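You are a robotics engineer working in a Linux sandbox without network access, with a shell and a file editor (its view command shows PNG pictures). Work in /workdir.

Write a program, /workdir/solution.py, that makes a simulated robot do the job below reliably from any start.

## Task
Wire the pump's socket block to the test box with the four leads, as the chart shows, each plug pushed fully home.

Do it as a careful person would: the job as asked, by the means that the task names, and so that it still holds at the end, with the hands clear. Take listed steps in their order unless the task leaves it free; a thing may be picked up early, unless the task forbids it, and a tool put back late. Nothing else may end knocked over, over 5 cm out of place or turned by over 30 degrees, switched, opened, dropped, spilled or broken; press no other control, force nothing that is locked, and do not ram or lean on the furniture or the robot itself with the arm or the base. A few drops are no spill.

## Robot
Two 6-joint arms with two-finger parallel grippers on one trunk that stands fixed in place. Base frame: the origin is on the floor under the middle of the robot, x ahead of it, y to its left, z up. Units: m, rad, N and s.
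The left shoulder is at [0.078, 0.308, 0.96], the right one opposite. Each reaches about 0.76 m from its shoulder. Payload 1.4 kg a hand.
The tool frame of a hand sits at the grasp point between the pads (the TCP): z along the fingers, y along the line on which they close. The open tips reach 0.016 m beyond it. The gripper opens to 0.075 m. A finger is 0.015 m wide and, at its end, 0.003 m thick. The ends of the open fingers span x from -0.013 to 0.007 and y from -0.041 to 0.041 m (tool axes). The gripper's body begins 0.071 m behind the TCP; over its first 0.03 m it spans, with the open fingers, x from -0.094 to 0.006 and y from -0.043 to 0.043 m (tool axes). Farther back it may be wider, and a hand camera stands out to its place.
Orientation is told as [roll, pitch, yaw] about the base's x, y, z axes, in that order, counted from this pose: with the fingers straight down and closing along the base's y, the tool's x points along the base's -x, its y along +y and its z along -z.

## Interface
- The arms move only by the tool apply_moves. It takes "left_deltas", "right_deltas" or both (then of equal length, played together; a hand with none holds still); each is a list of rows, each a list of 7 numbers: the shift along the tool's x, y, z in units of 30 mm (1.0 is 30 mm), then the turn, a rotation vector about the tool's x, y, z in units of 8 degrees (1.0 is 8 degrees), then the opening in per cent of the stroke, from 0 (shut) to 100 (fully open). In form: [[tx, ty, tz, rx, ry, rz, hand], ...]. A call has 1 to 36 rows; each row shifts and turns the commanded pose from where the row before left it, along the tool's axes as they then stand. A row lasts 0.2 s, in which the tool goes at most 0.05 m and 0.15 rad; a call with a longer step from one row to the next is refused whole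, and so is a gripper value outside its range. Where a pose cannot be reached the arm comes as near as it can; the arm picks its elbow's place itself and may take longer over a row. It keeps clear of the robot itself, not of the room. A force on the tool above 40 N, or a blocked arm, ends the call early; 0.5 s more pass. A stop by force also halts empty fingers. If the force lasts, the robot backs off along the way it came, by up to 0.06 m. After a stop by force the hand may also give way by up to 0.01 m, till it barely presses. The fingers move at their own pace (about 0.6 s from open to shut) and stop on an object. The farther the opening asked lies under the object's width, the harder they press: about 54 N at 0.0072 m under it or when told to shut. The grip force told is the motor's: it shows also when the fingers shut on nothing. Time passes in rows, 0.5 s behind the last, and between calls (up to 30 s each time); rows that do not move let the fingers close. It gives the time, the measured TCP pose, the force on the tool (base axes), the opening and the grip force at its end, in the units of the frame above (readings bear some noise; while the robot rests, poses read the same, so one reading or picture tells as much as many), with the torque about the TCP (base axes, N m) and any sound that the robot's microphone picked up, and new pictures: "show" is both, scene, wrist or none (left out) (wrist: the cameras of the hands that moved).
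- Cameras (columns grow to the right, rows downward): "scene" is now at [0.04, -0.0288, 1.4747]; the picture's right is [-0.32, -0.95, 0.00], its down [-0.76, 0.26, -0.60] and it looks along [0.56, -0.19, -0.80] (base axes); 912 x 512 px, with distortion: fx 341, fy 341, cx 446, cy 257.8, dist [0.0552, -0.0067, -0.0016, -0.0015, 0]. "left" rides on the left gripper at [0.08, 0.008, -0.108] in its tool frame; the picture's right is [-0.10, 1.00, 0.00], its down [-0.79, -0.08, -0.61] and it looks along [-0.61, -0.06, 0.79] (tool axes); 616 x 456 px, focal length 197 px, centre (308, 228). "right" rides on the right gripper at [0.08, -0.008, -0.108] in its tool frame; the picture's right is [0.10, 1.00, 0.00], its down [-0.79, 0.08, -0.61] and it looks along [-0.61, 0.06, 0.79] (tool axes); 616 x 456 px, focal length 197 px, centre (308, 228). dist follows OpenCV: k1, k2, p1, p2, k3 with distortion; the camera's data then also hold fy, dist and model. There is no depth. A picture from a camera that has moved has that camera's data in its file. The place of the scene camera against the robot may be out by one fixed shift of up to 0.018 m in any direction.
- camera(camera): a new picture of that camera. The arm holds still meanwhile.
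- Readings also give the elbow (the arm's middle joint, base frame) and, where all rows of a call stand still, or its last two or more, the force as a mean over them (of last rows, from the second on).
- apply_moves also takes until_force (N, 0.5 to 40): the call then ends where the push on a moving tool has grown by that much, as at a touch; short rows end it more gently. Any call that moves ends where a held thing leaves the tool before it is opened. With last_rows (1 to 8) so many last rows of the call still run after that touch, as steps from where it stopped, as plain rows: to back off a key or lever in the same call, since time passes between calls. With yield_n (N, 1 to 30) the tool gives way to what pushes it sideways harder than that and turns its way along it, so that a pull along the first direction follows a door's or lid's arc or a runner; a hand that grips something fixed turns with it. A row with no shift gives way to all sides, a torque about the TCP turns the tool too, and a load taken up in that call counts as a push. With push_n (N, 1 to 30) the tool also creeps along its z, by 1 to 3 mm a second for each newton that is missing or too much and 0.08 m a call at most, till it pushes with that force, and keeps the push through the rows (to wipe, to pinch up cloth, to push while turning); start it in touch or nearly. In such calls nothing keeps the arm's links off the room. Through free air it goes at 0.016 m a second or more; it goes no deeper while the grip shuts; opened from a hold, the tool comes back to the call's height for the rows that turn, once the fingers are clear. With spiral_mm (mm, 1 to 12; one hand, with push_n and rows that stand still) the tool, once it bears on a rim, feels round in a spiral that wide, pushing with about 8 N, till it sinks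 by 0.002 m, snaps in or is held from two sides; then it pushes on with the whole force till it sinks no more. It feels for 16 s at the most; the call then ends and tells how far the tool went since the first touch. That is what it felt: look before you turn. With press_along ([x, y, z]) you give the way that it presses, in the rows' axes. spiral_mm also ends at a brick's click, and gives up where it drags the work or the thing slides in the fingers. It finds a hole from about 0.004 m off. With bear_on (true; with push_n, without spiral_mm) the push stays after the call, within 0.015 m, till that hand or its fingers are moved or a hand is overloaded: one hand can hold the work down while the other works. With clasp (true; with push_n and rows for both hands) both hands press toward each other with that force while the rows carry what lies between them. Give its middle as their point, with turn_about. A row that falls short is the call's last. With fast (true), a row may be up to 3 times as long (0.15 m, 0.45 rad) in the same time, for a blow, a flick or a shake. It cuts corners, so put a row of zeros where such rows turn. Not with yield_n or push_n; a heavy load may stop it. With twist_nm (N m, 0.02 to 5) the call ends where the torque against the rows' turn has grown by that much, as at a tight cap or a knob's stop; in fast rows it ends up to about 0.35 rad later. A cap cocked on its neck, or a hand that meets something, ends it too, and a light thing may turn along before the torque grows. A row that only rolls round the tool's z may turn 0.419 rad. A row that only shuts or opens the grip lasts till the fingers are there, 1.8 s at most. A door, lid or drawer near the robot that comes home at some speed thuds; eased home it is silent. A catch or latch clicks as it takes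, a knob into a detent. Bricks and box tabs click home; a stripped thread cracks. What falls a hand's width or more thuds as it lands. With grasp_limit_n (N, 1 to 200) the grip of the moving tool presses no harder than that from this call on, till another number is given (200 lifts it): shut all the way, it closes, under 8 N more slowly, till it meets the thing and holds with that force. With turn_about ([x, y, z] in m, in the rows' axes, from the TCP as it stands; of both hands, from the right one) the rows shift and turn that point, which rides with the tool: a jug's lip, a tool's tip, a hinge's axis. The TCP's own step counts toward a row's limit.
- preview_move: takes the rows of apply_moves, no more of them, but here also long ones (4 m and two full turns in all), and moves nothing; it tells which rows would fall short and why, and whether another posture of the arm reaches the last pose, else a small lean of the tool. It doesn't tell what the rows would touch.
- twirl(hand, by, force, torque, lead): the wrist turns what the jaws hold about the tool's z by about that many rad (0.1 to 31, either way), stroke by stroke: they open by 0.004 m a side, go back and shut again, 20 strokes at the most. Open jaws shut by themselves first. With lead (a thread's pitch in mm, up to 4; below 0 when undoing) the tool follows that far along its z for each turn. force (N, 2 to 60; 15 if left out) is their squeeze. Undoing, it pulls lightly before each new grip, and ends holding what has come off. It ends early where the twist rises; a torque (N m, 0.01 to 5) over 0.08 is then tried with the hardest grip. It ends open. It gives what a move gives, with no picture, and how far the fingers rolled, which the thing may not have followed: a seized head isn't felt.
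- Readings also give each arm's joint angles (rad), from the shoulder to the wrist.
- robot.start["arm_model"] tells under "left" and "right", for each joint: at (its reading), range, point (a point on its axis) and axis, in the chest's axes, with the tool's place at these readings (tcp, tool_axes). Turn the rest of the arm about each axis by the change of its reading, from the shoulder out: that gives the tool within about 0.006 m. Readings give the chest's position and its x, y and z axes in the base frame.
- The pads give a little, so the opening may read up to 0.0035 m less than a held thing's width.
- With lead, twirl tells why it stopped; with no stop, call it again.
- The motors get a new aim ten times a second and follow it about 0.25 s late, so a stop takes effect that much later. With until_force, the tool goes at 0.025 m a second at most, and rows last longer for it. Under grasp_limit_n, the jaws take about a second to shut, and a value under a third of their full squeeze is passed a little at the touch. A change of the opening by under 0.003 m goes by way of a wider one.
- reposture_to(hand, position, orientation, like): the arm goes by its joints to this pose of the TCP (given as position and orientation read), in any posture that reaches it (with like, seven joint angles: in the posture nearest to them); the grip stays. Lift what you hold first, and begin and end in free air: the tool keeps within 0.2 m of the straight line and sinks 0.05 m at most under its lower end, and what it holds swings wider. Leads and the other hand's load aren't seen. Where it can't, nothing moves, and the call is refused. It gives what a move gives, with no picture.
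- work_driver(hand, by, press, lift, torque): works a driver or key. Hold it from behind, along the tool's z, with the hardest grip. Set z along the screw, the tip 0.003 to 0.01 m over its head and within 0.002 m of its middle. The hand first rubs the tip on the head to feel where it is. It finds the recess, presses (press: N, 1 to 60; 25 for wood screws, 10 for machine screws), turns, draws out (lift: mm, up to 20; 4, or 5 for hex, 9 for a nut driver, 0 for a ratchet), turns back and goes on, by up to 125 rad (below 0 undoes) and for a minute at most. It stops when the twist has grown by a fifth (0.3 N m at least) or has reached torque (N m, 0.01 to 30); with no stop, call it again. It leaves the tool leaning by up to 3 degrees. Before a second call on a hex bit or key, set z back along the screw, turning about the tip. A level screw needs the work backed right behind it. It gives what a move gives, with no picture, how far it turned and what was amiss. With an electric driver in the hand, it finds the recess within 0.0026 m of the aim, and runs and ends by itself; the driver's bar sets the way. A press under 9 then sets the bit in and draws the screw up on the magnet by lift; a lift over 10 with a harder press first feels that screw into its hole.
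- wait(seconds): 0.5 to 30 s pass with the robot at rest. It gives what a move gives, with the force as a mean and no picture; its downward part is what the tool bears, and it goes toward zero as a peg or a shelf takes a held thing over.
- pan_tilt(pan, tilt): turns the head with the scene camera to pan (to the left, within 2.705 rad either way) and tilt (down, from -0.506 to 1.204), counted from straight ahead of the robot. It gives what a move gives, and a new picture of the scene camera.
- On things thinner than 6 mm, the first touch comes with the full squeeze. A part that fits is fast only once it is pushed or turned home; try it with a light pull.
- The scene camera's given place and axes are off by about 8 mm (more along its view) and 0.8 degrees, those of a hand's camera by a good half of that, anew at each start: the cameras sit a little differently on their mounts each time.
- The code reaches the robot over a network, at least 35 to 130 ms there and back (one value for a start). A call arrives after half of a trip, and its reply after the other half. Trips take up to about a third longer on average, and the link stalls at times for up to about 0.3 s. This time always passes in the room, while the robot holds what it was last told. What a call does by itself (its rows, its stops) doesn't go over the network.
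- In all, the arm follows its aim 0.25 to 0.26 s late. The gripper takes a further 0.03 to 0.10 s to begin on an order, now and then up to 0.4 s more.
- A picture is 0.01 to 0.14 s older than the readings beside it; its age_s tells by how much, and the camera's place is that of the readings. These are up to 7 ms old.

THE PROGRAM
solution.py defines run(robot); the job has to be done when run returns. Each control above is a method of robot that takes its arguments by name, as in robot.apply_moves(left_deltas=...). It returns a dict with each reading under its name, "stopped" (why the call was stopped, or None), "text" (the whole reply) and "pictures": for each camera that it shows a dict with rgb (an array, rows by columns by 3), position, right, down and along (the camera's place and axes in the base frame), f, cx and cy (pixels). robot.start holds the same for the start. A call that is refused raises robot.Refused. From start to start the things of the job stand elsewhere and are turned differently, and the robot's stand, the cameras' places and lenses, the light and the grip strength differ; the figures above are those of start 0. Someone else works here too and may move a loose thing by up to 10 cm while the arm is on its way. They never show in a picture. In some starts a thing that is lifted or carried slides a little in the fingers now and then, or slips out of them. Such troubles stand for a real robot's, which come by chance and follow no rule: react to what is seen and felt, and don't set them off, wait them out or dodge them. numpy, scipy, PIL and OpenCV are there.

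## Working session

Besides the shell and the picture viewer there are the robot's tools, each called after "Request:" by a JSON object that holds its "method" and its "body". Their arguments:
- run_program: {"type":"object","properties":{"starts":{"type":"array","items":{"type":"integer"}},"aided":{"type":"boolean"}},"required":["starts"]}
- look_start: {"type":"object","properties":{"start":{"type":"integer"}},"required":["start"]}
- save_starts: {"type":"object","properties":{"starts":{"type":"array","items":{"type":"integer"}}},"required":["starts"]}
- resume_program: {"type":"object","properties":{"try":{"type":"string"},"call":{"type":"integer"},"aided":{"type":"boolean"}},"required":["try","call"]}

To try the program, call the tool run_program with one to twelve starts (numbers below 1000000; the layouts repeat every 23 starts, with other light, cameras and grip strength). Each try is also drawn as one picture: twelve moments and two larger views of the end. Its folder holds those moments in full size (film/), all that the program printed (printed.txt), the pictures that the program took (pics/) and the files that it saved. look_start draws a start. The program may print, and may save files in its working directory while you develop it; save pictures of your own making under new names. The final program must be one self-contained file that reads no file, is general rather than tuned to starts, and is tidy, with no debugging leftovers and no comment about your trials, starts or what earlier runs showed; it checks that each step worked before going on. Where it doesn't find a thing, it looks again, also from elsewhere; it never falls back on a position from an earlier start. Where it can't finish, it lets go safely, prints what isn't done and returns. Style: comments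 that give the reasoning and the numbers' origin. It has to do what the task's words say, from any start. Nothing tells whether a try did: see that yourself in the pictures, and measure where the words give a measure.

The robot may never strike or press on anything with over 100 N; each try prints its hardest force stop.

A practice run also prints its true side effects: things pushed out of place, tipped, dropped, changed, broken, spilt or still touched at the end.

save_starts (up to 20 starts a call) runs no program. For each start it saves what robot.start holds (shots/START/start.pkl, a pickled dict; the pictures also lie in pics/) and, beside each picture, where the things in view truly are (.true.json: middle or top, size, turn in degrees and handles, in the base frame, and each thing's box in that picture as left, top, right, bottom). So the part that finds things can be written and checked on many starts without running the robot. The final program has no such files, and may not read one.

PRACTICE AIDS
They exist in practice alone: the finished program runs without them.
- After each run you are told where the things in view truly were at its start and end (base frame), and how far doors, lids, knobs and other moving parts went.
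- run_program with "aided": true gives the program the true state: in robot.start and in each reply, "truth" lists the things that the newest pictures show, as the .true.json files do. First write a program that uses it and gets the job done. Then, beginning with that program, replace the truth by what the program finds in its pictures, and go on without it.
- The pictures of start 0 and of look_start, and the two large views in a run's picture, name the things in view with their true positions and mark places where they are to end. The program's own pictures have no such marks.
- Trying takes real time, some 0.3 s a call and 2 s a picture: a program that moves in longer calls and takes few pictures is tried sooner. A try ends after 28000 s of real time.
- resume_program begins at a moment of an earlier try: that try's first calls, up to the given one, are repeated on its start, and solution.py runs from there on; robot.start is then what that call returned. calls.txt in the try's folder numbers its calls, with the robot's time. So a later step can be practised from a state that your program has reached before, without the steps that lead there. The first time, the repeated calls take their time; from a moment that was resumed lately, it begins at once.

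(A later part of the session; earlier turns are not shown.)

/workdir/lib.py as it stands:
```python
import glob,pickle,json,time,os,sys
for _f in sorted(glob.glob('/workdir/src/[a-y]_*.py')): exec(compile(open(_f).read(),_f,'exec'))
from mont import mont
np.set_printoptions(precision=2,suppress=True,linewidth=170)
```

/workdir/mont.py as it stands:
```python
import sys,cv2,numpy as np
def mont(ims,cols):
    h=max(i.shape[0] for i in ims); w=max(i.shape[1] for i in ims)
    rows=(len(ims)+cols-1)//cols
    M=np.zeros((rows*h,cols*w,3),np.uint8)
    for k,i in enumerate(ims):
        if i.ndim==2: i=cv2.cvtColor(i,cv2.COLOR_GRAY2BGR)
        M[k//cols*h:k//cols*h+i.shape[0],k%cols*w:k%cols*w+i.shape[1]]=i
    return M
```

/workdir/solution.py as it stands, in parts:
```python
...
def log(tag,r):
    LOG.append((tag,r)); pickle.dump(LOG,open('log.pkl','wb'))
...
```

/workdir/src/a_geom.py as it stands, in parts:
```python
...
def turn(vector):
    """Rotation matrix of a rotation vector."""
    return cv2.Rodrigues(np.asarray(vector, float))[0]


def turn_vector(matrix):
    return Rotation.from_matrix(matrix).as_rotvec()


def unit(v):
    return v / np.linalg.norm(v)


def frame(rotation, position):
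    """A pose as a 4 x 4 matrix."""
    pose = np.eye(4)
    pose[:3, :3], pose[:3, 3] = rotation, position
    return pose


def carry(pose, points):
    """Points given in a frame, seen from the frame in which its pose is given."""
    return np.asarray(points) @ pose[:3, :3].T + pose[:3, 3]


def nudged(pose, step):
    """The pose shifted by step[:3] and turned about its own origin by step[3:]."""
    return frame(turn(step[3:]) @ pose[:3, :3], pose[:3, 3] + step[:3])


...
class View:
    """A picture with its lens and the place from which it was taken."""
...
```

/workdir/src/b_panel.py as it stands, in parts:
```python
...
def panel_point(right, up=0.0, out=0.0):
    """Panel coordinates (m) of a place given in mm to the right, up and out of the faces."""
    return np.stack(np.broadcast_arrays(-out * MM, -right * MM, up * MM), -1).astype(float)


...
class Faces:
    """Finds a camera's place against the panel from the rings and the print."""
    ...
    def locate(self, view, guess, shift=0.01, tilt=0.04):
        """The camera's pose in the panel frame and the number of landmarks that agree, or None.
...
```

```bash
cd /workdir; cat > src/c_arm.py <<'E'


# ---------------------------------------------------------------- the arms
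FINGERS_DOWN = np.diag([-1.0, 1.0, -1.0])
JOINTS = [0, 1, 3, 4, 5, 6]  # the third of the seven readings is a dummy
STROKE = 0.075
# Friction holds each joint this far (rad) behind its command, either way round a small bias.
FRICTION = np.array([0.0035, 0.0185, 0.014, 0.014, 0.0155, 0.009])
FRICTION_BIAS = np.array([0.0, 0.0, -0.005, 0.001, 0.0, 0.0])


def hand_axes(heading, tilt, roll=0.0):
    """Tool axes with the fingers leaning forward by tilt, rolled about the level heading."""
    return turn([0, 0, heading]) @ turn([roll, 0, 0]) @ turn([0, -tilt, 0]) @ FINGERS_DOWN


class Chain:
    """The kinematics of one arm."""

    def __init__(self, model, chest):
        self.rest = np.array(model["at"])[JOINTS]
        self.low, self.high = np.array(model["range"])[JOINTS].T
        self.points = carry(chest, np.array(model["point"])[JOINTS])
        self.axes = np.array([unit(chest[:3, :3] @ a) for a in np.array(model["axis"])[JOINTS]])
        self.tool = chest @ frame(Rotation.from_matrix(np.array(model["tool_axes"]).T).as_matrix(), model["tcp"])

    def forward(self, angles):
        """The tool's pose and its Jacobian (shift of the TCP, then turn, in base axes)."""
        pose, points, axes = np.eye(4), [], []
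        for point, axis, angle in zip(self.points, self.axes, angles - self.rest):
            points.append(carry(pose, point))
            axes.append(pose[:3, :3] @ axis)
            rotation = turn(axis * angle)
            pose = pose @ frame(rotation, point - rotation @ point)
        pose = pose @ self.tool
        return pose, np.r_[np.cross(axes, pose[:3, 3] - np.array(points)).T, np.transpose(axes)]

    def inverse(self, goal, angles):
        """Joint angles for a pose, and whether they reach it."""
        weight = np.array([1, 1, 1, 0.2, 0.2, 0.2])
        for _ in range(40):
            pose, jacobian = self.forward(angles)
            miss, jacobian = gap(pose, goal) * weight, jacobian * weight[:, None]
            if np.linalg.norm(miss) < 5e-5:
                break
            step = jacobian.T @ np.linalg.solve(jacobian @ jacobian.T + 1e-5 * np.eye(6), miss)
            angles = np.clip(angles + step * min(1, 0.4 / np.abs(step).max()), self.low, self.high)
        return angles, np.linalg.norm(miss) < 1e-3


class Arm:
    def __init__(self, robot, side):
        self.robot, self.side = robot, side
        start = robot.start
        chest = frame(Rotation.from_matrix(np.array(start["chest axes"]).T).as_matrix(), start["chest position"])
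        self.chain = Chain(start["arm_model"][side], chest)
        self.angles = self.chain.rest
        self.take(start)
        self.command = self.pose.copy()
        self.opening = STROKE

    def take(self, reply):
        self.reply = reply
        axes = Rotation.from_euler("xyz", reply[self.side + "_orientation"]).as_matrix() @ FINGERS_DOWN
        self.pose = frame(axes, reply[self.side + "_position"])
        self.angles = self.chain.inverse(self.pose, np.array(reply[self.side + "_joint angles"])[JOINTS])[0]
        self.width = reply[self.side + "_width"]
        self.force = np.array(reply[self.side + "_wrist_force"])

    def send(self, commands, **options):
        rows = []
        for command in commands:
            step = np.linalg.inv(self.command) @ command
            rows.append([*(step[:3, 3] / 0.03), *(np.degrees(turn_vector(step[:3, :3])) / 8), 100 * self.opening / STROKE])
            self.command = command
        for first in range(0, len(rows), 36):
            self.take(self.robot.apply_moves(**{self.side + "_deltas": np.array(rows[first:first + 36]).tolist()}, **options))
            if self.reply["stopped"]:
                break
        return self.reply

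    def plan(self, goals, pace=0.03):
        """Commands that lead the tool along straight lines through the goals, ahead of friction."""
        pose, angles, commands = self.pose, self.angles, []
        lead = self.chain.inverse(self.command, angles)[0] - angles - FRICTION_BIAS
        lead = np.clip(lead, -1.4 * FRICTION, 1.4 * FRICTION)
        for goal in goals:
            step = gap(pose, goal)
            count = int(np.ceil(max(np.linalg.norm(step[:3]) / pace, np.linalg.norm(step[3:]) / min(0.09, 4 * pace), 1)))
            for i in range(1, count + 1):
                ahead = self.chain.inverse(nudged(pose, step * i / count), angles)[0]
                way = np.sign(ahead - angles) * (np.abs(ahead - angles) > 0.0007)
                lead = np.where(way == 0, lead, way * np.maximum(FRICTION, lead * way))
                angles = ahead
                commands.append(self.chain.forward(angles + lead + FRICTION_BIAS)[0])
            pose = goal
        return commands

    def move(self, *goals, pace=0.03, **options):
        commands = self.plan(goals, pace)
        return self.send(commands + commands[-1:], **options)

    def settle(self, goal, within=0.0012, tries=5):
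        for _ in range(tries):
            step = gap(self.pose, goal)
            if np.linalg.norm(step[:3]) < within and np.linalg.norm(step[3:]) < 0.015:
                break
            self.move(goal, pace=0.01)

    def grip(self, opening, **options):
        self.opening = opening
        return self.send([self.command], **options)

    def look(self):
        reply = self.robot.camera(camera=self.side)
        return View(reply["pictures"][self.side])
E
cat > dev.py <<'E'


import pickle as _pk
np.set_printoptions(precision=1,suppress=True,linewidth=200)
class Spy:
    def __init__(s,robot):
        s._r=robot; s.start=robot.start; s.Refused=robot.Refused; s.n=0
        s.f=open('log.pkl','wb'); _pk.dump(('start',{},robot.start),s.f)
    def __getattr__(s,name):
        def call(**kw):
            r=getattr(s._r,name)(**kw); s.n+=1
            _pk.dump((name,kw,r),s.f); s.f.flush(); return r
        return call
def note(*a):
    with open('notes.txt','a') as f: print(*a,file=f)
def st(A,tag,goal=None):
    k=np.r_[[1000]*3,[57.3]*3]
    extra=[l for l in A.reply['text'].split('\n') if not any(l.startswith(p) for p in('time','left','right','chest','head'))]
    note(A.robot.n,tag,'pos',A.pose[:3,3]*1000,'cmd-pos',gap(A.pose,A.command)*k,'' if goal is None else f'goal-pos {gap(A.pose,goal)*k}','F',A.force,'w',A.width,A.reply['stopped'],extra)
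D=np.radians
E
cat >> lib.py <<'E'
def load(run):
    f=open(glob.glob(f'/workdir/runs/{run}*/log.pkl')[0],'rb'); L=[]
    while True:
        try: L.append(pickle.load(f))
        except EOFError: return L
def up(rgb): return rgb[::-1,::-1,::-1].copy()
def crop(im,x,y,w,h,k): return cv2.resize(im[y:y+h,x:x+w],None,fx=k,fy=k,interpolation=cv2.INTER_CUBIC)
def label(im,t): cv2.putText(im,str(t),(5,22),0,.7,(0,0,255),2); return im
E
cat > exp3.py <<'E'
def run(robot):
    robot=Spy(robot)
    L=Arm(robot,'left'); R=Arm(robot,'right')
    h=D(8); A=hand_axes(h,D(20)); fw=turn([0,0,h])[:,0]
    p=np.array([.579,.242,.747])-0.012*fw
    L.opening=0.04
    g=frame(A,p+[0,0,.06]); L.move(g); st(L,'hover',g); L.settle(g); st(L,'hover',g); L.look()
    g=frame(A,p+[0,0,.025]); L.move(g,pace=.01); st(L,'low',g); L.settle(g); st(L,'low',g); L.look()
    for z in (.02,.016,.012,.008,.004,0,-.004):
        g=frame(A,p+[0,0,z]); L.move(g,pace=.004); st(L,f'z{z}',g)
    L.look()
    g=frame(A,L.pose[:3,3]); L.move(g,pace=.004); st(L,'relax',g)
    L.grip(0); st(L,'shut'); L.look()
    g=frame(A,p+[0,0,.05]); L.move(g,pace=.01); st(L,'lift',g); L.look()
    g=frame(hand_axes(0,D(20)),[.43,.13,.80]); L.move(frame(g[:3,:3],[.43,.24,.82]),g); st(L,'front',g); L.look()
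    g=frame(hand_axes(D(80),D(35)),[.40,.06,.80]); R.move(frame(hand_axes(D(40),D(30)),[.38,-.2,.9]),g); st(R,'side',g); R.look()
    g=frame(hand_axes(D(90),D(45)),[.36,.12,.82]); R.move(g); st(R,'side',g); R.look()
E
cat src/[a-c]_*.py dev.py exp3.py > solution.py
```

```text
(no output)
```

Request:
{"method": "run_program", "body": {"starts": [0], "aided": true}}

```text
start 0: the program ran to its end; ended at 36 s after 33 calls; force stops 0; side effects: run green lead a is still touched; picture: runs/005_start0/film.png
truly, at the start (base frame, m): green test lead middle [0.453, 0.199, 0.743]; green plug middle [0.579, 0.242, 0.747], turned -82.0 degrees; green plug middle [0.587, 0.189, 0.747], turned -83.0 degrees; red test lead middle [0.407, -0.533, 0.743]; red plug middle [0.54, -0.524, 0.747], turned -98.0 degrees; red plug middle [0.532, -0.577, 0.747], turned -98.0 degrees; blue test lead middle [0.435, 0.299, 0.744]; blue plug middle [0.518, 0.405, 0.747], turned -51.0 degrees; blue plug middle [0.552, 0.362, 0.747], turned -54.0 degrees; yellow test lead middle [0.571, -0.403, 0.743]; yellow plug middle [0.697, -0.36, 0.747], turned -83.0 degrees; yellow plug middle [0.704, -0.414, 0.747], turned -83.0 degrees
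truly, at the end (base frame, m): green test lead middle [0.42, 0.18, 0.754]; green plug middle [0.44, 0.134, 0.789], turned -87.0 degrees; green plug middle [0.587, 0.187, 0.747], turned -83.0 degrees; red test lead middle [0.407, -0.533, 0.743]; red plug middle [0.54, -0.524, 0.747], turned -98.0 degrees; red plug middle [0.532, -0.577, 0.747], turned -98.0 degrees; blue test lead middle [0.435, 0.3, 0.744]; blue plug middle [0.518, 0.406, 0.747], turned -51.0 degrees; blue plug middle [0.552, 0.362, 0.747], turned -53.0 degrees; yellow plug middle [0.704, -0.414, 0.747], turned -83.0 degrees
```

```bash
cd /workdir; cat > show.py <<'E'
from lib import *
run=sys.argv[1]; L=load(run); sel=[int(a) for a in sys.argv[2:] if a.isdigit()]
ims=[]
for i,(n,kw,r) in enumerate(L):
    if (sel and i not in sel) or (not sel and i==0): continue
    for c,p in r.get('pictures',{}).items():
        im=up(p['rgb']) if c!='scene' else p['rgb'][28:484,148:764,::-1].copy()
        if 'z' in sys.argv and c!='scene': im=crop(im,205,160,206,152,3)
        ims.append(label(im,f'{i} {c}'))
cv2.imwrite('v/a.png',mont(ims,3))
E
r=$(ls runs | tail -1); cat runs/$r/notes.txt; python3 show.py $r
```

```text
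1 hover pos [568.5 239.  807.6] cmd-pos [ 4.9  0.9 -3.8  0.5 -0.8  0.8] goal-pos [-1.4  1.3 -0.6 -0.   0.1  0.2] F [-7.9  0.7 -0.4] w 0.0402 None []
6 hover pos [567.9 241.7 807.8] cmd-pos [12.   2.  17.5  0.3 -3.2 -0.1] goal-pos [-0.8 -1.4 -0.8 -0.3  0.1 -0. ] F [-1.  -0.2 -2.6] w 0.0402 None []
8 low pos [568.8 240.6 774.7] cmd-pos [ -4.5  -0.8 -13.6  -0.5   1.3  -0.5] goal-pos [-1.7 -0.3 -2.7  0.1  0.5  0.1] F [-0.7  0.3  1.6] w 0.0402 None []
13 low pos [570.5 240.1 773.7] cmd-pos [ 2.5  0.7 -5.   0.9 -0.2 -0.4] goal-pos [-3.4  0.2 -1.7 -0.1  0.6  0.1] F [-6.8  1.5  1.7] w 0.0402 None []
15 z0.02 pos [567.  238.6 768.8] cmd-pos [ -3.9  -2.3 -12.8  -0.5   1.1  -0. ] goal-pos [ 0.1  1.7 -1.8  0.4  0.2 -0.1] F [-0.8  0.8  2. ] w 0.0402 None []
16 z0.016 pos [565.1 241.9 761.1] cmd-pos [ -1.    3.6 -10.7   1.    0.3  -0.2] goal-pos [ 2.  -1.6  1.9 -0.1 -0.5 -0.2] F [-2.9  0.5  1.8] w 0.0402 None []
17 z0.012 pos [568.1 238.4 759.8] cmd-pos [ -4.5  -1.6 -12.8  -0.4   1.2  -0.9] goal-pos [-1.   1.9 -0.8  0.1  0.4  0.2] F [ 0.6 -1.   1.3] w 0.0402 None []
18 z0.008 pos [568.1 240.4 759.1] cmd-pos [  3.5  -0.8 -10.4  -0.5   0.1  -0.6] goal-pos [-1.  -0.1 -4.1  0.1  0.4  0. ] F [-7.   0.4  3.2] w 0.0402 None []
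19 z0.004 pos [568.2 240.8 758.7] cmd-pos [  4.4  -1.6 -13.8  -0.5  -0.2  -0.6] goal-pos [-1.1 -0.5 -7.7  0.1  0.2  0. ] F [-10.4  -0.2   5.1] w 0.0402 None []
20 z0 pos [568.4 239.6 758. ] cmd-pos [ -5.9   0.3 -25.3  -0.3   1.3  -0.5] goal-pos [ -1.3   0.7 -11.    0.1   0.2   0.1] F [ 0.5 -0.5  9.2] w 0.0402 None []
21 z-0.004 pos [568.3 239.7 757.7] cmd-pos [ -7.9   1.  -30.5  -0.2   1.6  -0.2] goal-pos [ -1.2   0.6 -14.7   0.1   0.2   0.2] F [ 0.  -0.1  9.7] w 0.0402 None []
23 relax pos [568.1 240.6 759.3] cmd-pos [-1.7  2.9 -9.7  0.8  1.3  0.8] goal-pos [ 0.2 -0.9 -1.6 -0.   0.2 -0.1] F [-8.1  1.2  1.7] w 0.0402 None []
24 shut pos [567.8 241.8 758.9] cmd-pos [-1.4  1.7 -9.3  0.4  0.9  0.4]  F [-8.7  1.2  1.4] w 0.012 None []
26 lift pos [565.5 240.1 791.4] cmd-pos [ 6.6 -1.9 19.4 -1.  -1.8 -0.8] goal-pos [ 1.6  0.2  5.6 -0.2 -0.6 -0.1] F [ 0.1  0.6 -3.6] w 0.012 None []
28 front pos [430.1 128.9 800.9] cmd-pos [ 1.   1.5 -3.8  0.9  0.5  0.8] goal-pos [-0.1  1.1 -0.9  0.   0.2  0.3] F [-5.1  2.9  0.3] w 0.012 None []
30 side pos [401.8  59.2 802.3] cmd-pos [-4.3  3.9 -6.1 -0.2  1.1  1.5] goal-pos [-1.8  0.8 -2.3 -0.1  0.2  0.4] F [-5.  -5.   0.7] w 0.0748 None []
32 side pos [401.8  59.2 802.2] cmd-pos [-44.5  65.3  26.3  11.3  -1.5  11.9] goal-pos [-41.8  60.8  17.8   9.8  -0.7  10.4] F [-4.8 -4.5  1. ] w 0.0748 None []
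```

View /workdir/v/a.png

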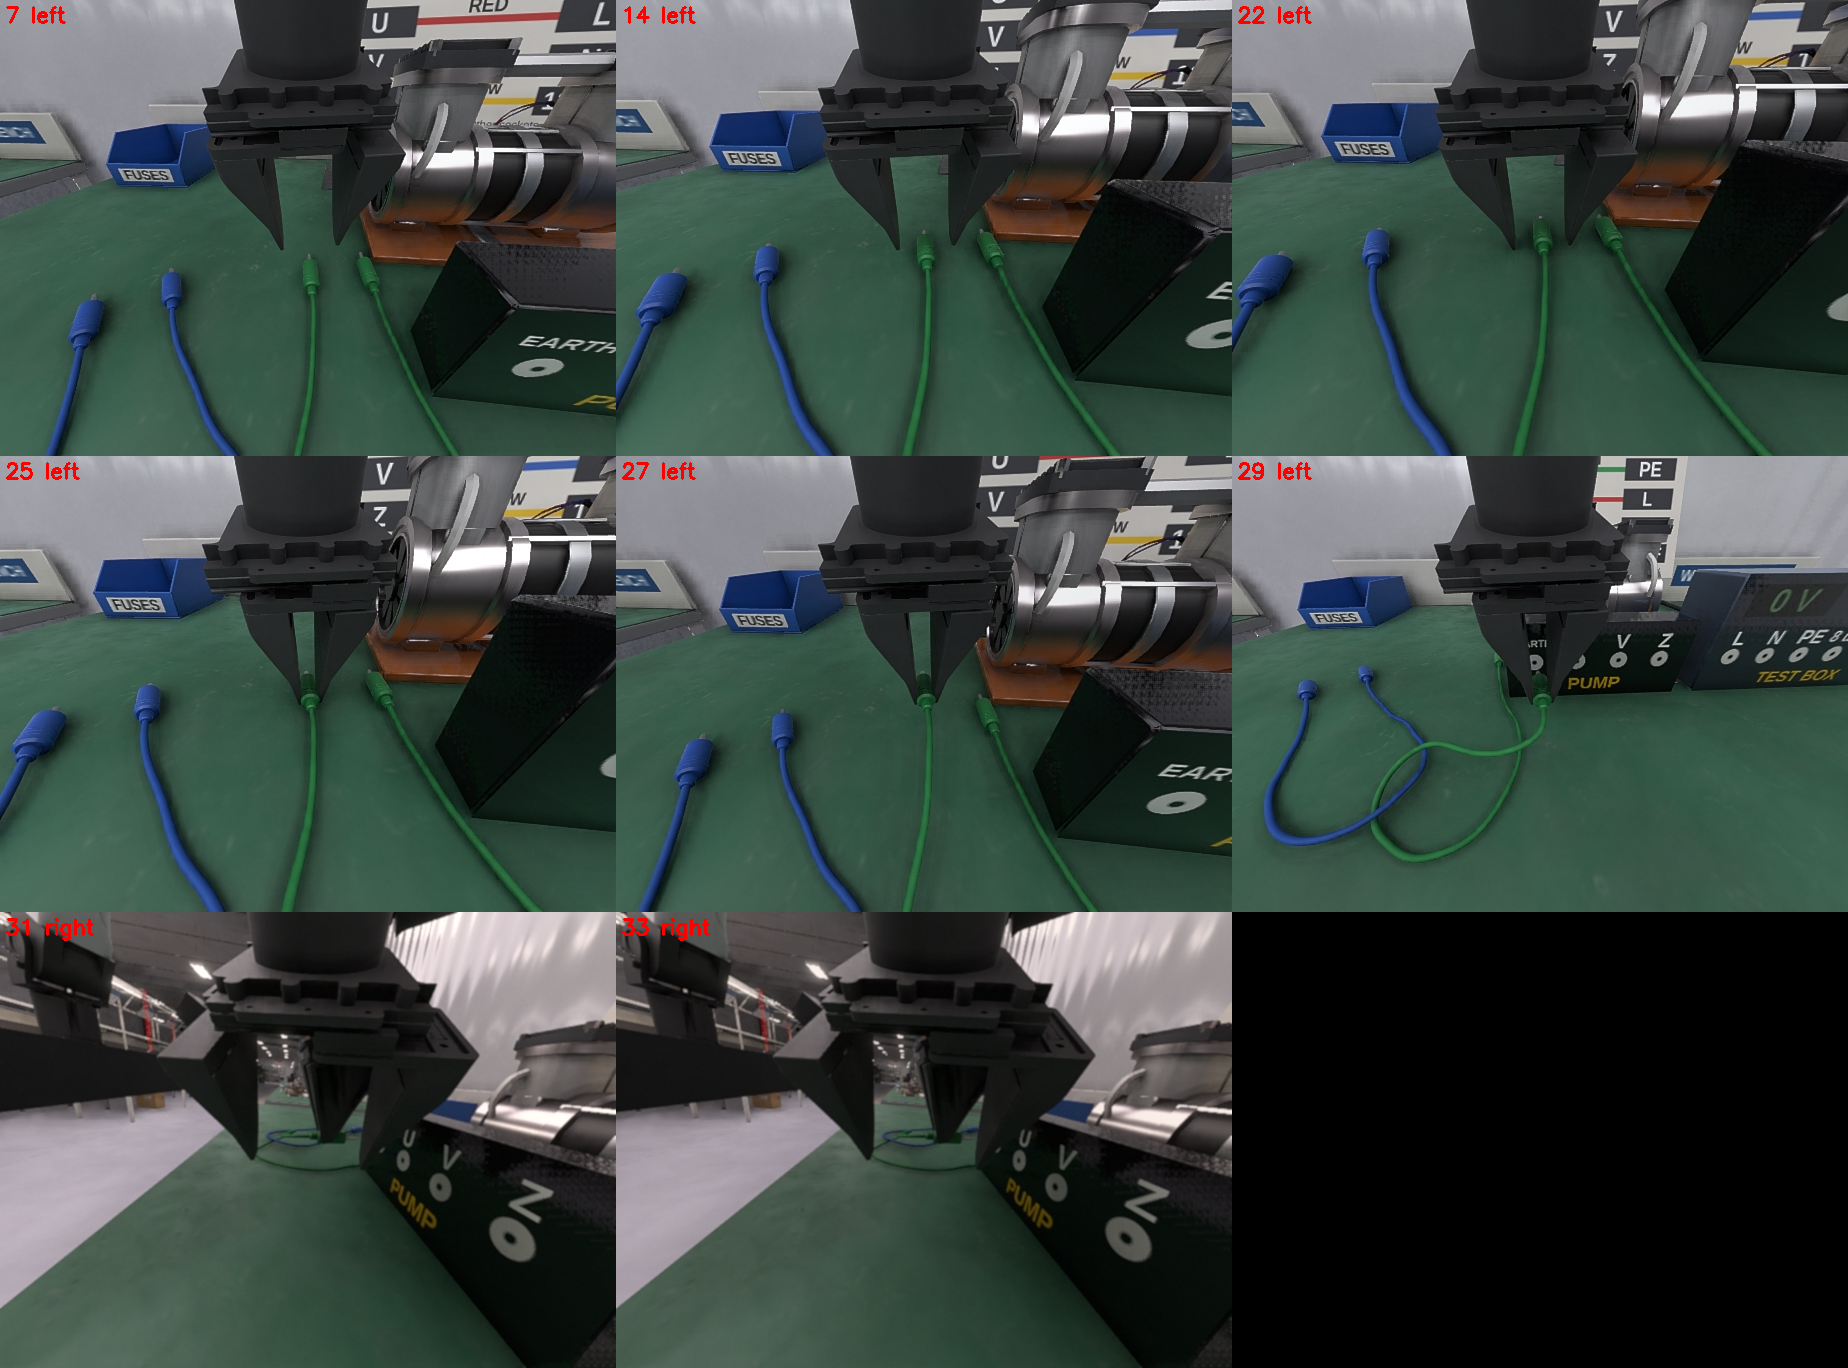

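```bash
cd /workdir; python3 -c "
from lib import *
L=load('005')
def g(im): return (255*(im/255.)**0.6).astype(np.uint8)
ims=[g(crop(up(L[i][2]['pictures']['left']['rgb']),272,195,75,75,8)) for i in (22,25,27,29)]+[g(crop(up(L[31][2]['pictures']['right']['rgb']),285,185,75,75,8))]
cv2.imwrite('v/a.png',mont(ims,3))
print(L[32][2]['text'][-900:])
for t in L[29][2]['truth']: 
    if t['name']=='green plug': print(t)
print(L[29][2].keys(), L[29][2]['pictures']['left'].keys())
"
```

```text
]
left_orientation: [0.009, -0.349, -0.002]
left_wrist_force: [-4.6, 2.3, 0.8]
left_moment: [-0.13, -0.06, -0.08]
left_width: 0.012
left_grasp_force: 54.4
left_joint angles: [0.45, 0.564, 0.0, 1.84, 0.426, 1.728, 0.426]
left_elbow: [0.2063, 0.2287, 1.183]
right_position: [0.4018, 0.0592, 0.8022]
right_orientation: [-0.004, -0.614, 1.391]
right_wrist_force: [-4.8, -4.5, 1.0]
right_moment: [0.08, -0.06, -0.13]
right_width: 0.0748
right_grasp_force: 0.1
right_joint angles: [0.738, 0.721, 0.0, 1.634, 0.274, 1.216, -0.559]
right_elbow: [0.2049, -0.1682, 1.1597]
right hand out of reach, approached as far as the arm can: row 1 (row 1: the arm would meet the other arm; short by 0.032 m and 0.105 rad)
right joints allow a turn about the tool's z of: [0.0, -1.396]
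chest position: [-0.0001, 0.0001, 0.96]
chest axes: [[1.0, 0.0, 0.0], [0.0, 1.0, 0.0], [0.0, 0.0, 1.0]]
head pan, tilt: [-0.323, 0.934]
{'name': 'green plug', 'centre': [0.441, 0.132, 0.789], 'size': [0.014, 0.014, 0.052], 'yaw': -88.0, 'tilt': 91, 'foot_top_z': [0.78, 0.799]}
{'name': 'green plug', 'centre': [0.587, 0.187, 0.747], 'size': [0.014, 0.014, 0.052], 'yaw': -83.0, 'tilt': 90, 'foot_top_z': [0.738, 0.755]}
dict_keys(['stopped', 'text', 'taken', 'truth', 'pictures']) dict_keys(['position', 'right', 'down', 'along', 'f', 'cx', 'cy', 'age_s', 'rgb'])
```

View /workdir/v/a.png

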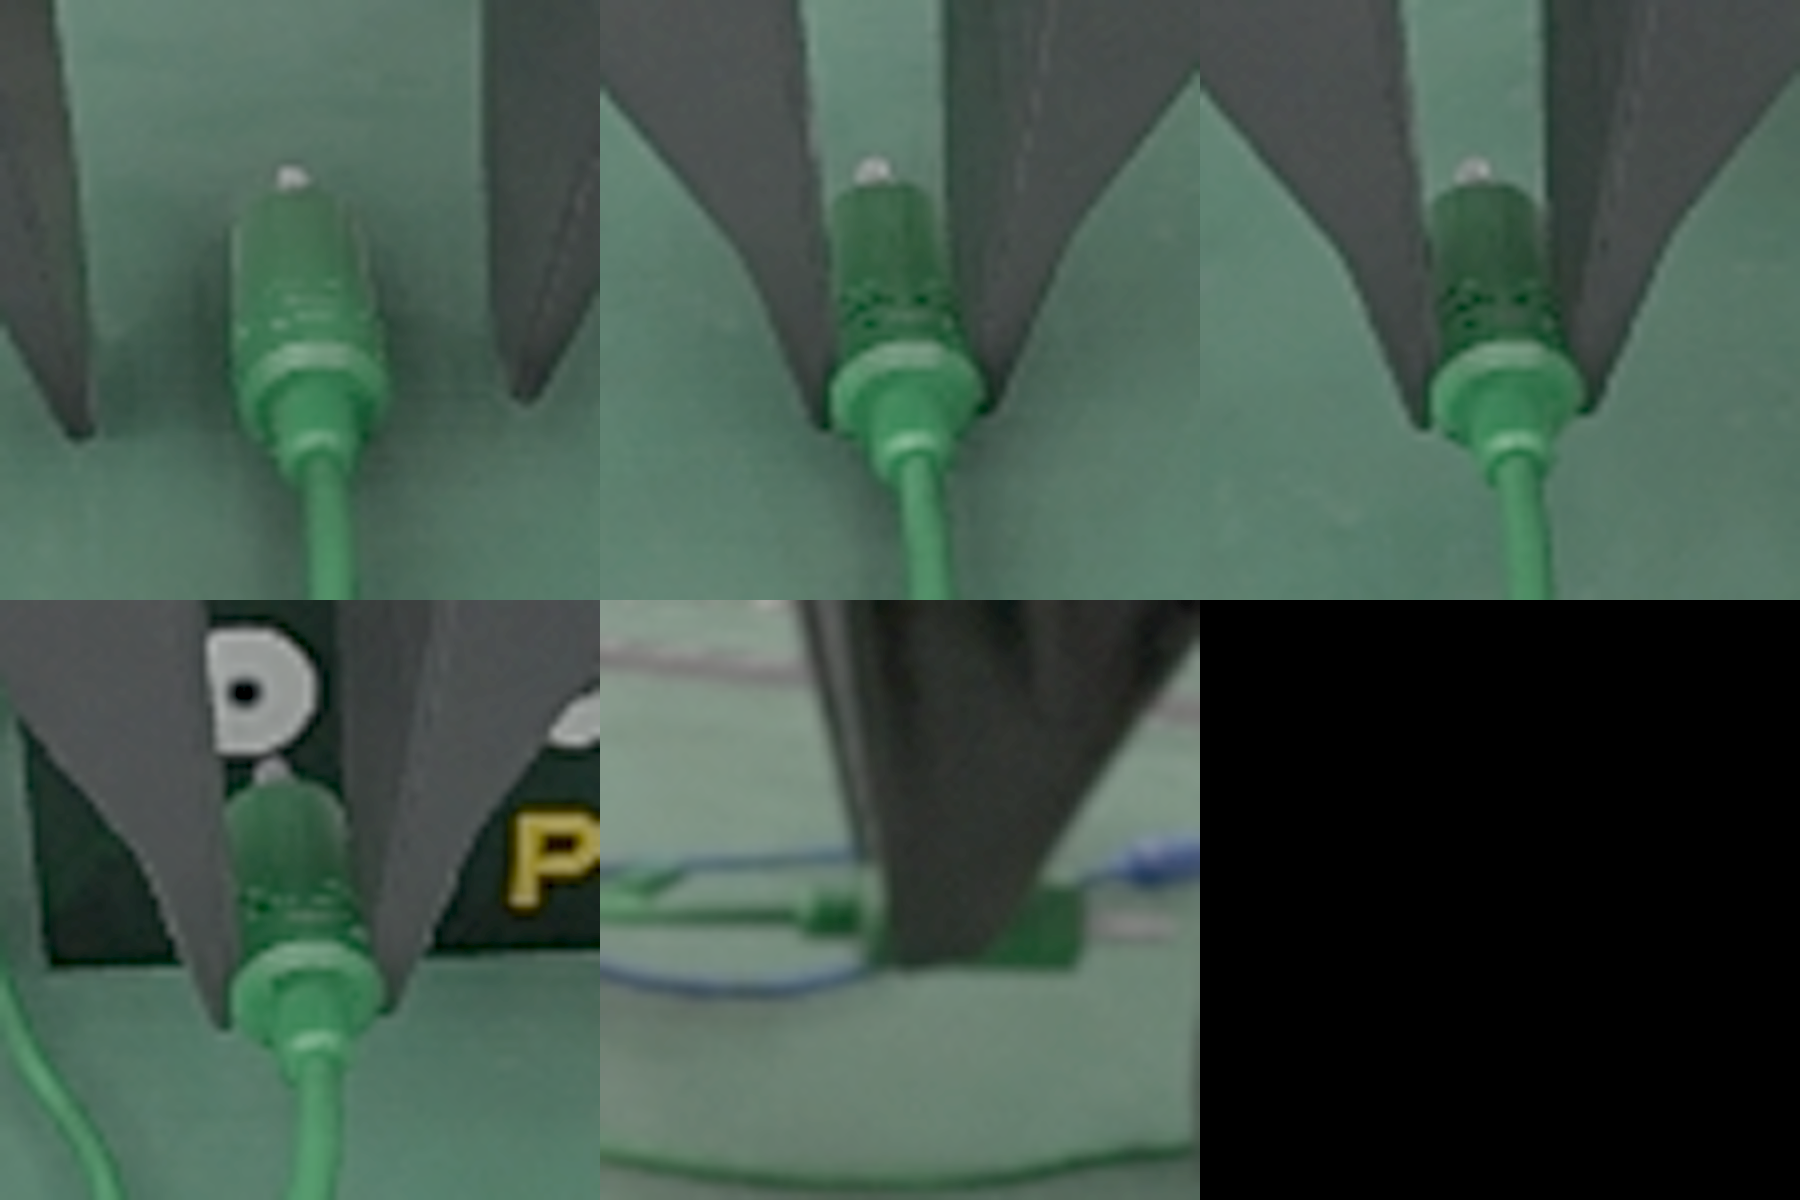

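```bash
cd /workdir
cat > exp4.py <<'E'
def run(robot):
    robot=Spy(robot); F=Faces()
    L=Arm(robot,'left')
    h=D(8); A=hand_axes(h,D(20)); fw=turn([0,0,h])[:,0]
    p=np.array([.579,.242,.747])-0.012*fw
    L.opening=0.04
    g=frame(A,p+[0,0,.06]); L.move(g)
    g=frame(A,p+[0,0,.02]); L.move(g,pace=.01)
    g=frame(A,p+[0,0,.007]); L.move(g,pace=.004); st(L,'down',g)
    L.grip(0); st(L,'shut'); v=L.look()
    mount=np.linalg.inv(L.pose)@v.pose
    # tip: ray through tip pixel meets plane 10.4 mm under TCP
    ray=v.pose[:3,:3]@np.r_[(np.array([615-305.6,455-215.5])-v.centre)/v.focal,1]
    tip=v.pose[:3,3]+ray*(L.pose[2,3]-0.0104-v.pose[2,3])/ray[2]
    plug=np.linalg.inv(L.pose)@frame(turn([0,0,h]),tip); note('plug in tool',plug[:3,3]*1000)
    g=frame(A,p+[0,0,.05]); L.move(g,pace=.01)
    g=frame(hand_axes(0,D(20)),[.43,.13,.80]); L.move(frame(g[:3,:3],[.43,.24,.82]),g)
    P=frame(np.eye(3),[.495,.13,SOCKET_Z])
    def see(tag):
        nonlocal P
        v=L.look(); pose,n=F.locate(v,np.linalg.inv(P)@v.pose)
        if pose is not None: P=v.pose@np.linalg.inv(pose)
        t=np.linalg.inv(P)@L.pose@plug
        tr=[(x['centre'],x['yaw'],x['tilt']) for x in L.robot.last['truth'] if x['name']=='green plug'][:1] if 0 else ''
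        note('   ',tag,n,'tip',t[:3,3]*1000,np.degrees(turn_vector(t[:3,:3])),'P',P[:3,3]*1000,np.degrees(turn_vector(P[:3,:3])))
    def at(x,u=44,w=0): return P@frame(np.eye(3),panel_point(u,w,x))@np.linalg.inv(plug)
    see('first')
    L.move(at(25),pace=.01); see('25')
    for x in (15,8,3,-2,-7,-12,-17,-22,-27,-32,-37):
        g=at(x); L.move(g,pace=.004); st(L,f'x{x}',g); see(x)
    L.grip(0.03); st(L,'open'); see('open')
    L.move(nudged(L.pose,np.array([-.02,0,.04,0,0,0])),pace=.01); L.look()
E
cat src/[a-c]_*.py dev.py exp4.py > solution.py
```

```text
(no output)
```

Request:
{"method": "run_program", "body": {"starts": [0], "aided": true}}

```text
start 0: the program crashed; ended at 42 s after 35 calls; force stops 0; side effects: none; picture: runs/006_start0/film.png
truly, at the start (base frame, m): green test lead middle [0.453, 0.199, 0.743]; green plug middle [0.579, 0.242, 0.747], turned -82.0 degrees; green plug middle [0.587, 0.189, 0.747], turned -83.0 degrees; red test lead middle [0.407, -0.533, 0.743]; red plug middle [0.54, -0.524, 0.747], turned -98.0 degrees; red plug middle [0.532, -0.577, 0.747], turned -98.0 degrees; blue test lead middle [0.435, 0.299, 0.744]; blue plug middle [0.518, 0.405, 0.747], turned -51.0 degrees; blue plug middle [0.552, 0.362, 0.747], turned -54.0 degrees; yellow test lead middle [0.571, -0.403, 0.743]; yellow plug middle [0.697, -0.36, 0.747], turned -83.0 degrees; yellow plug middle [0.704, -0.414, 0.747], turned -83.0 degrees
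truly, at the end (base frame, m): green test lead middle [0.436, 0.179, 0.744]; green plug middle [0.463, 0.094, 0.747], turned -147.0 degrees; green plug middle [0.587, 0.189, 0.747], turned -83.0 degrees; red test lead middle [0.407, -0.533, 0.743]; red plug middle [0.54, -0.524, 0.747], turned -98.0 degrees; red plug middle [0.532, -0.577, 0.747], turned -98.0 degrees; blue test lead middle [0.44, 0.294, 0.743]; blue plug middle [0.519, 0.404, 0.747], turned -50.0 degrees; blue plug middle [0.552, 0.362, 0.747], turned -53.0 degrees; yellow test lead middle [0.571, -0.403, 0.743]; yellow plug middle [0.697, -0.36, 0.747], turned -83.0 degrees; yellow plug middle [0.704, -0.414, 0.747], turned -83.0 degrees; hook-up chart middle [0.87, 0.026, 0.928], turned -92.0 degrees
Traceback (most recent call last):
  File "solution.py", line 370, in run
    L.move(nudged(L.pose,np.array([-.02,0,.04,0,0,0])),pace=.01); L.look()
    ~~~~~~^^^^^^^^^^^^^^^^^^^^^^^^^^^^^^^^^^^^^^^^^^^^^^^^^^^^^^
  File "solution.py", line 303, in move
    return self.send(commands + commands[-1:], **options)
           ~~~~~~~~~^^^^^^^^^^^^^^^^^^^^^^^^^^^^^^^^^^^^^
  File "solution.py", line 279, in send
    self.take(self.robot.apply_moves(**{self.side + "_deltas": np.array(rows[first:first + 36]).tolist()}, **options))
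              ~~~~~~~~~~~~~~~~~~~~~~^^^^^^^^^^^^^^^^^^^^^^^^^^^^^^^^^^^^^^^^^^^^^^^^^^^^^^^^^^^^^^^^^^^^^^^^^^^^^^^^^
  File "solution.py", line 329, in call
    r=getattr(s._r,name)(**kw); s.n+=1
Refused: row 1 steps farther than a row can; nothing moved
```

```bash
cd /workdir; r=$(ls runs | tail -1); cat runs/$r/notes.txt; python3 show.py $r z 10 14 16 18 20 24 32 34 36
python3 -c "
from lib import *
for i,(n,kw,r) in enumerate(load('$r')):
    if n=='camera': print(i,[(x['centre'],x['yaw'],x['tilt']) for x in r['truth'] if x['name']=='green plug' and x['centre'][2]>.76])"
```

```text
3 down pos [566.4 239.7 758.8] cmd-pos [ -4.1  -1.5 -17.1  -0.8   1.   -0. ] goal-pos [ 0.7  0.6 -4.8  0.1  0.1 -0.1] F [2.3 0.  4.5] w 0.0402 None []
4 shut pos [565.8 243.5 758.4] cmd-pos [ -3.5  -5.3 -16.7  -1.4   0.8  -0.4]  F [-3.1  1.3  4.9] w 0.0118 None []
plug in tool [-34.8  -2.5  23.7]
    first 15 tip [-29.1  -3.3   5.2] [-2.3  1.2  1.2] P [500.1 127.7 786.4] [ 1.8 -1.5 -1.9]
    25 14 tip [-25.3 -40.   -0.8] [ 0.2 -0.1  0.5] P [500.8 124.5 787.8] [ 1.6 -1.4 -2. ]
11 x15 pos [443.   83.9 796.3] cmd-pos [-0.2 -0.  -5.3 -0.1  1.  -0.5] goal-pos [ 0.4  0.4 -0.7 -0.  -0.3  0. ] F [-5.5  3.3  0.5] w 0.0118 None []
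    15 14 tip [-16.6 -46.    0.7] [ 0.2  0.2 -0.1] P [502.  126.1 787.5] [ 1.5 -1.3 -1.9]
13 x8 pos [450.3  85.1 796.4] cmd-pos [ 1.1  0.1 -4.7 -0.1  0.9 -0.3] goal-pos [ 1.3  0.5 -0.7 -0.  -0.3  0.3] F [-3.4  2.3 -0.3] w 0.0118 None []
    8 15 tip [-10.1 -45.1   0.8] [-0.   0.4 -0.3] P [502.7 126.4 787.2] [ 1.5 -1.4 -1.9]
15 x3 pos [456.9  87.1 796. ] cmd-pos [ 2.7  3.3 -4.5  1.2  0.3 -0. ] goal-pos [ 0.4 -1.3 -0.5 -0.2 -0.1 -0.1] F [-5.1  2.8  1.2] w 0.0118 None []
    3 15 tip [ -3.5 -43.9   0.4] [-0.   0.2 -0. ] P [502.7 127.7 787.4] [ 1.7 -1.4 -1.9]
17 x-2 pos [457.4  87.5 796.5] cmd-pos [ 6.7  3.3 -5.6  0.8 -0.6  0.4] goal-pos [ 5.  -0.7 -0.9 -0.5 -1.1  0.4] F [-7.3  2.2  2.7] w 0.0118 None []
    -2 15 tip [ -3.1 -43.9   0.4] [ 0.5  1.1 -0.4] P [502.7 127.9 787.2] [ 1.7 -1.4 -1.9]
19 x-7 pos [458.2  87.8 796.5] cmd-pos [16.6  1.  -5.9 -0.1 -2.1  0.8] goal-pos [ 9.1 -0.9 -0.9 -0.8 -1.3  0.7] F [-8.8  2.   3.5] w 0.0118 None []
    -7 15 tip [ -2.9 -43.8   0.5] [ 0.8  1.4 -0.8] P [503.2 127.9 786.9] [ 1.6 -1.5 -1.9]
21 x-12 pos [458.8  88.1 797.2] cmd-pos [24.1 -1.  -6.  -1.1 -4.   1. ] goal-pos [14.  -1.4 -1.8 -1.5 -2.7  0.7] F [-8.6  1.   5.7] w 0.0118 None []
    -12 15 tip [ -3.  -43.5   0.3] [ 1.5  2.8 -0.8] P [503.7 128.1 786.8] [ 1.6 -1.5 -1.9]
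23 x-17 pos [459.2  88.5 797.6] cmd-pos [27.6 -0.2 -7.7 -1.  -4.5  1.3] goal-pos [19.1 -1.7 -2.2 -1.6 -3.5  1.2] F [-10.2   1.6   6.7] w 0.0118 None []
    -17 15 tip [ -3.  -43.7   0.4] [ 1.5  3.6 -1.3] P [503.9 128.4 786.6] [ 1.6 -1.6 -1.9]
25 x-22 pos [459.7  88.3 797.9] cmd-pos [34.1 -0.1 -6.7 -1.3 -5.8  1.6] goal-pos [23.8 -1.5 -2.6 -2.  -4.4  1.2] F [-13.4   3.3   6. ] w 0.0118 None []
    -22 15 tip [ -3.  -44.    0.4] [ 1.8  4.4 -1.3] P [504.2 128.5 786.3] [ 1.6 -1.6 -1.9]
27 x-27 pos [460.2  88.6 798.6] cmd-pos [38.8 -0.  -7.7 -1.4 -7.   1.8] goal-pos [28.6 -1.7 -3.5 -2.2 -5.6  1.6] F [-13.7   3.2   5.8] w 0.0118 None []
    -27 15 tip [ -2.9 -44.4   0.5] [ 2.   5.7 -1.8] P [504.3 129.  786. ] [ 1.6 -1.6 -1.9]
29 x-32 pos [460.7  88.9 798.9] cmd-pos [43.   0.1 -8.6 -1.3 -7.8  2.1] goal-pos [33.2 -1.8 -3.9 -2.  -6.4  1.8] F [-14.3   2.5   8.1] w 0.0118 None []
    -32 15 tip [ -2.9 -44.5   0.3] [ 1.8  6.5 -2. ] P [504.7 129.2 786. ] [ 1.6 -1.6 -1.9]
31 x-37 pos [461.3  88.8 799.8] cmd-pos [48.   0.  -9.1 -1.6 -9.   2.4] goal-pos [37.9 -1.6 -4.7 -2.2 -7.6  1.9] F [-14.6   3.3   7.7] w 0.0118 None []
    -37 15 tip [ -2.7 -44.6   0.7] [ 1.9  7.6 -2.1] P [504.7 129.2 785.6] [ 1.6 -1.6 -2. ]
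33 open pos [466.9  91.  798.7] cmd-pos [42.4 -2.2 -8.  -1.6 -8.1  2.5]  F [-12.4   3.2   6.7] w 0.0296 None []
    open 16 tip [  3.3 -42.2  -0.2] [ 2.   6.7 -2.2] P [504.5 129.1 785.9] [ 1.6 -1.7 -1.9]
5 []
8 [([0.443, 0.131, 0.789], -89.0, 89)]
10 [([0.447, 0.094, 0.782], -89.0, 90)]
12 [([0.456, 0.088, 0.784], -90.0, 90)]
14 [([0.463, 0.088, 0.784], -90.0, 89)]
16 [([0.469, 0.09, 0.784], -90.0, 90)]
18 [([0.469, 0.09, 0.784], -90.0, 89)]
20 [([0.47, 0.09, 0.784], -91.0, 88)]
22 [([0.47, 0.09, 0.784], -91.0, 87)]
24 [([0.47, 0.09, 0.785], -92.0, 86)]
26 [([0.47, 0.09, 0.785], -92.0, 86)]
28 [([0.47, 0.09, 0.786], -93.0, 84)]
30 [([0.47, 0.09, 0.786], -94.0, 84)]
32 [([0.47, 0.09, 0.786], -94.0, 83)]
34 []
```

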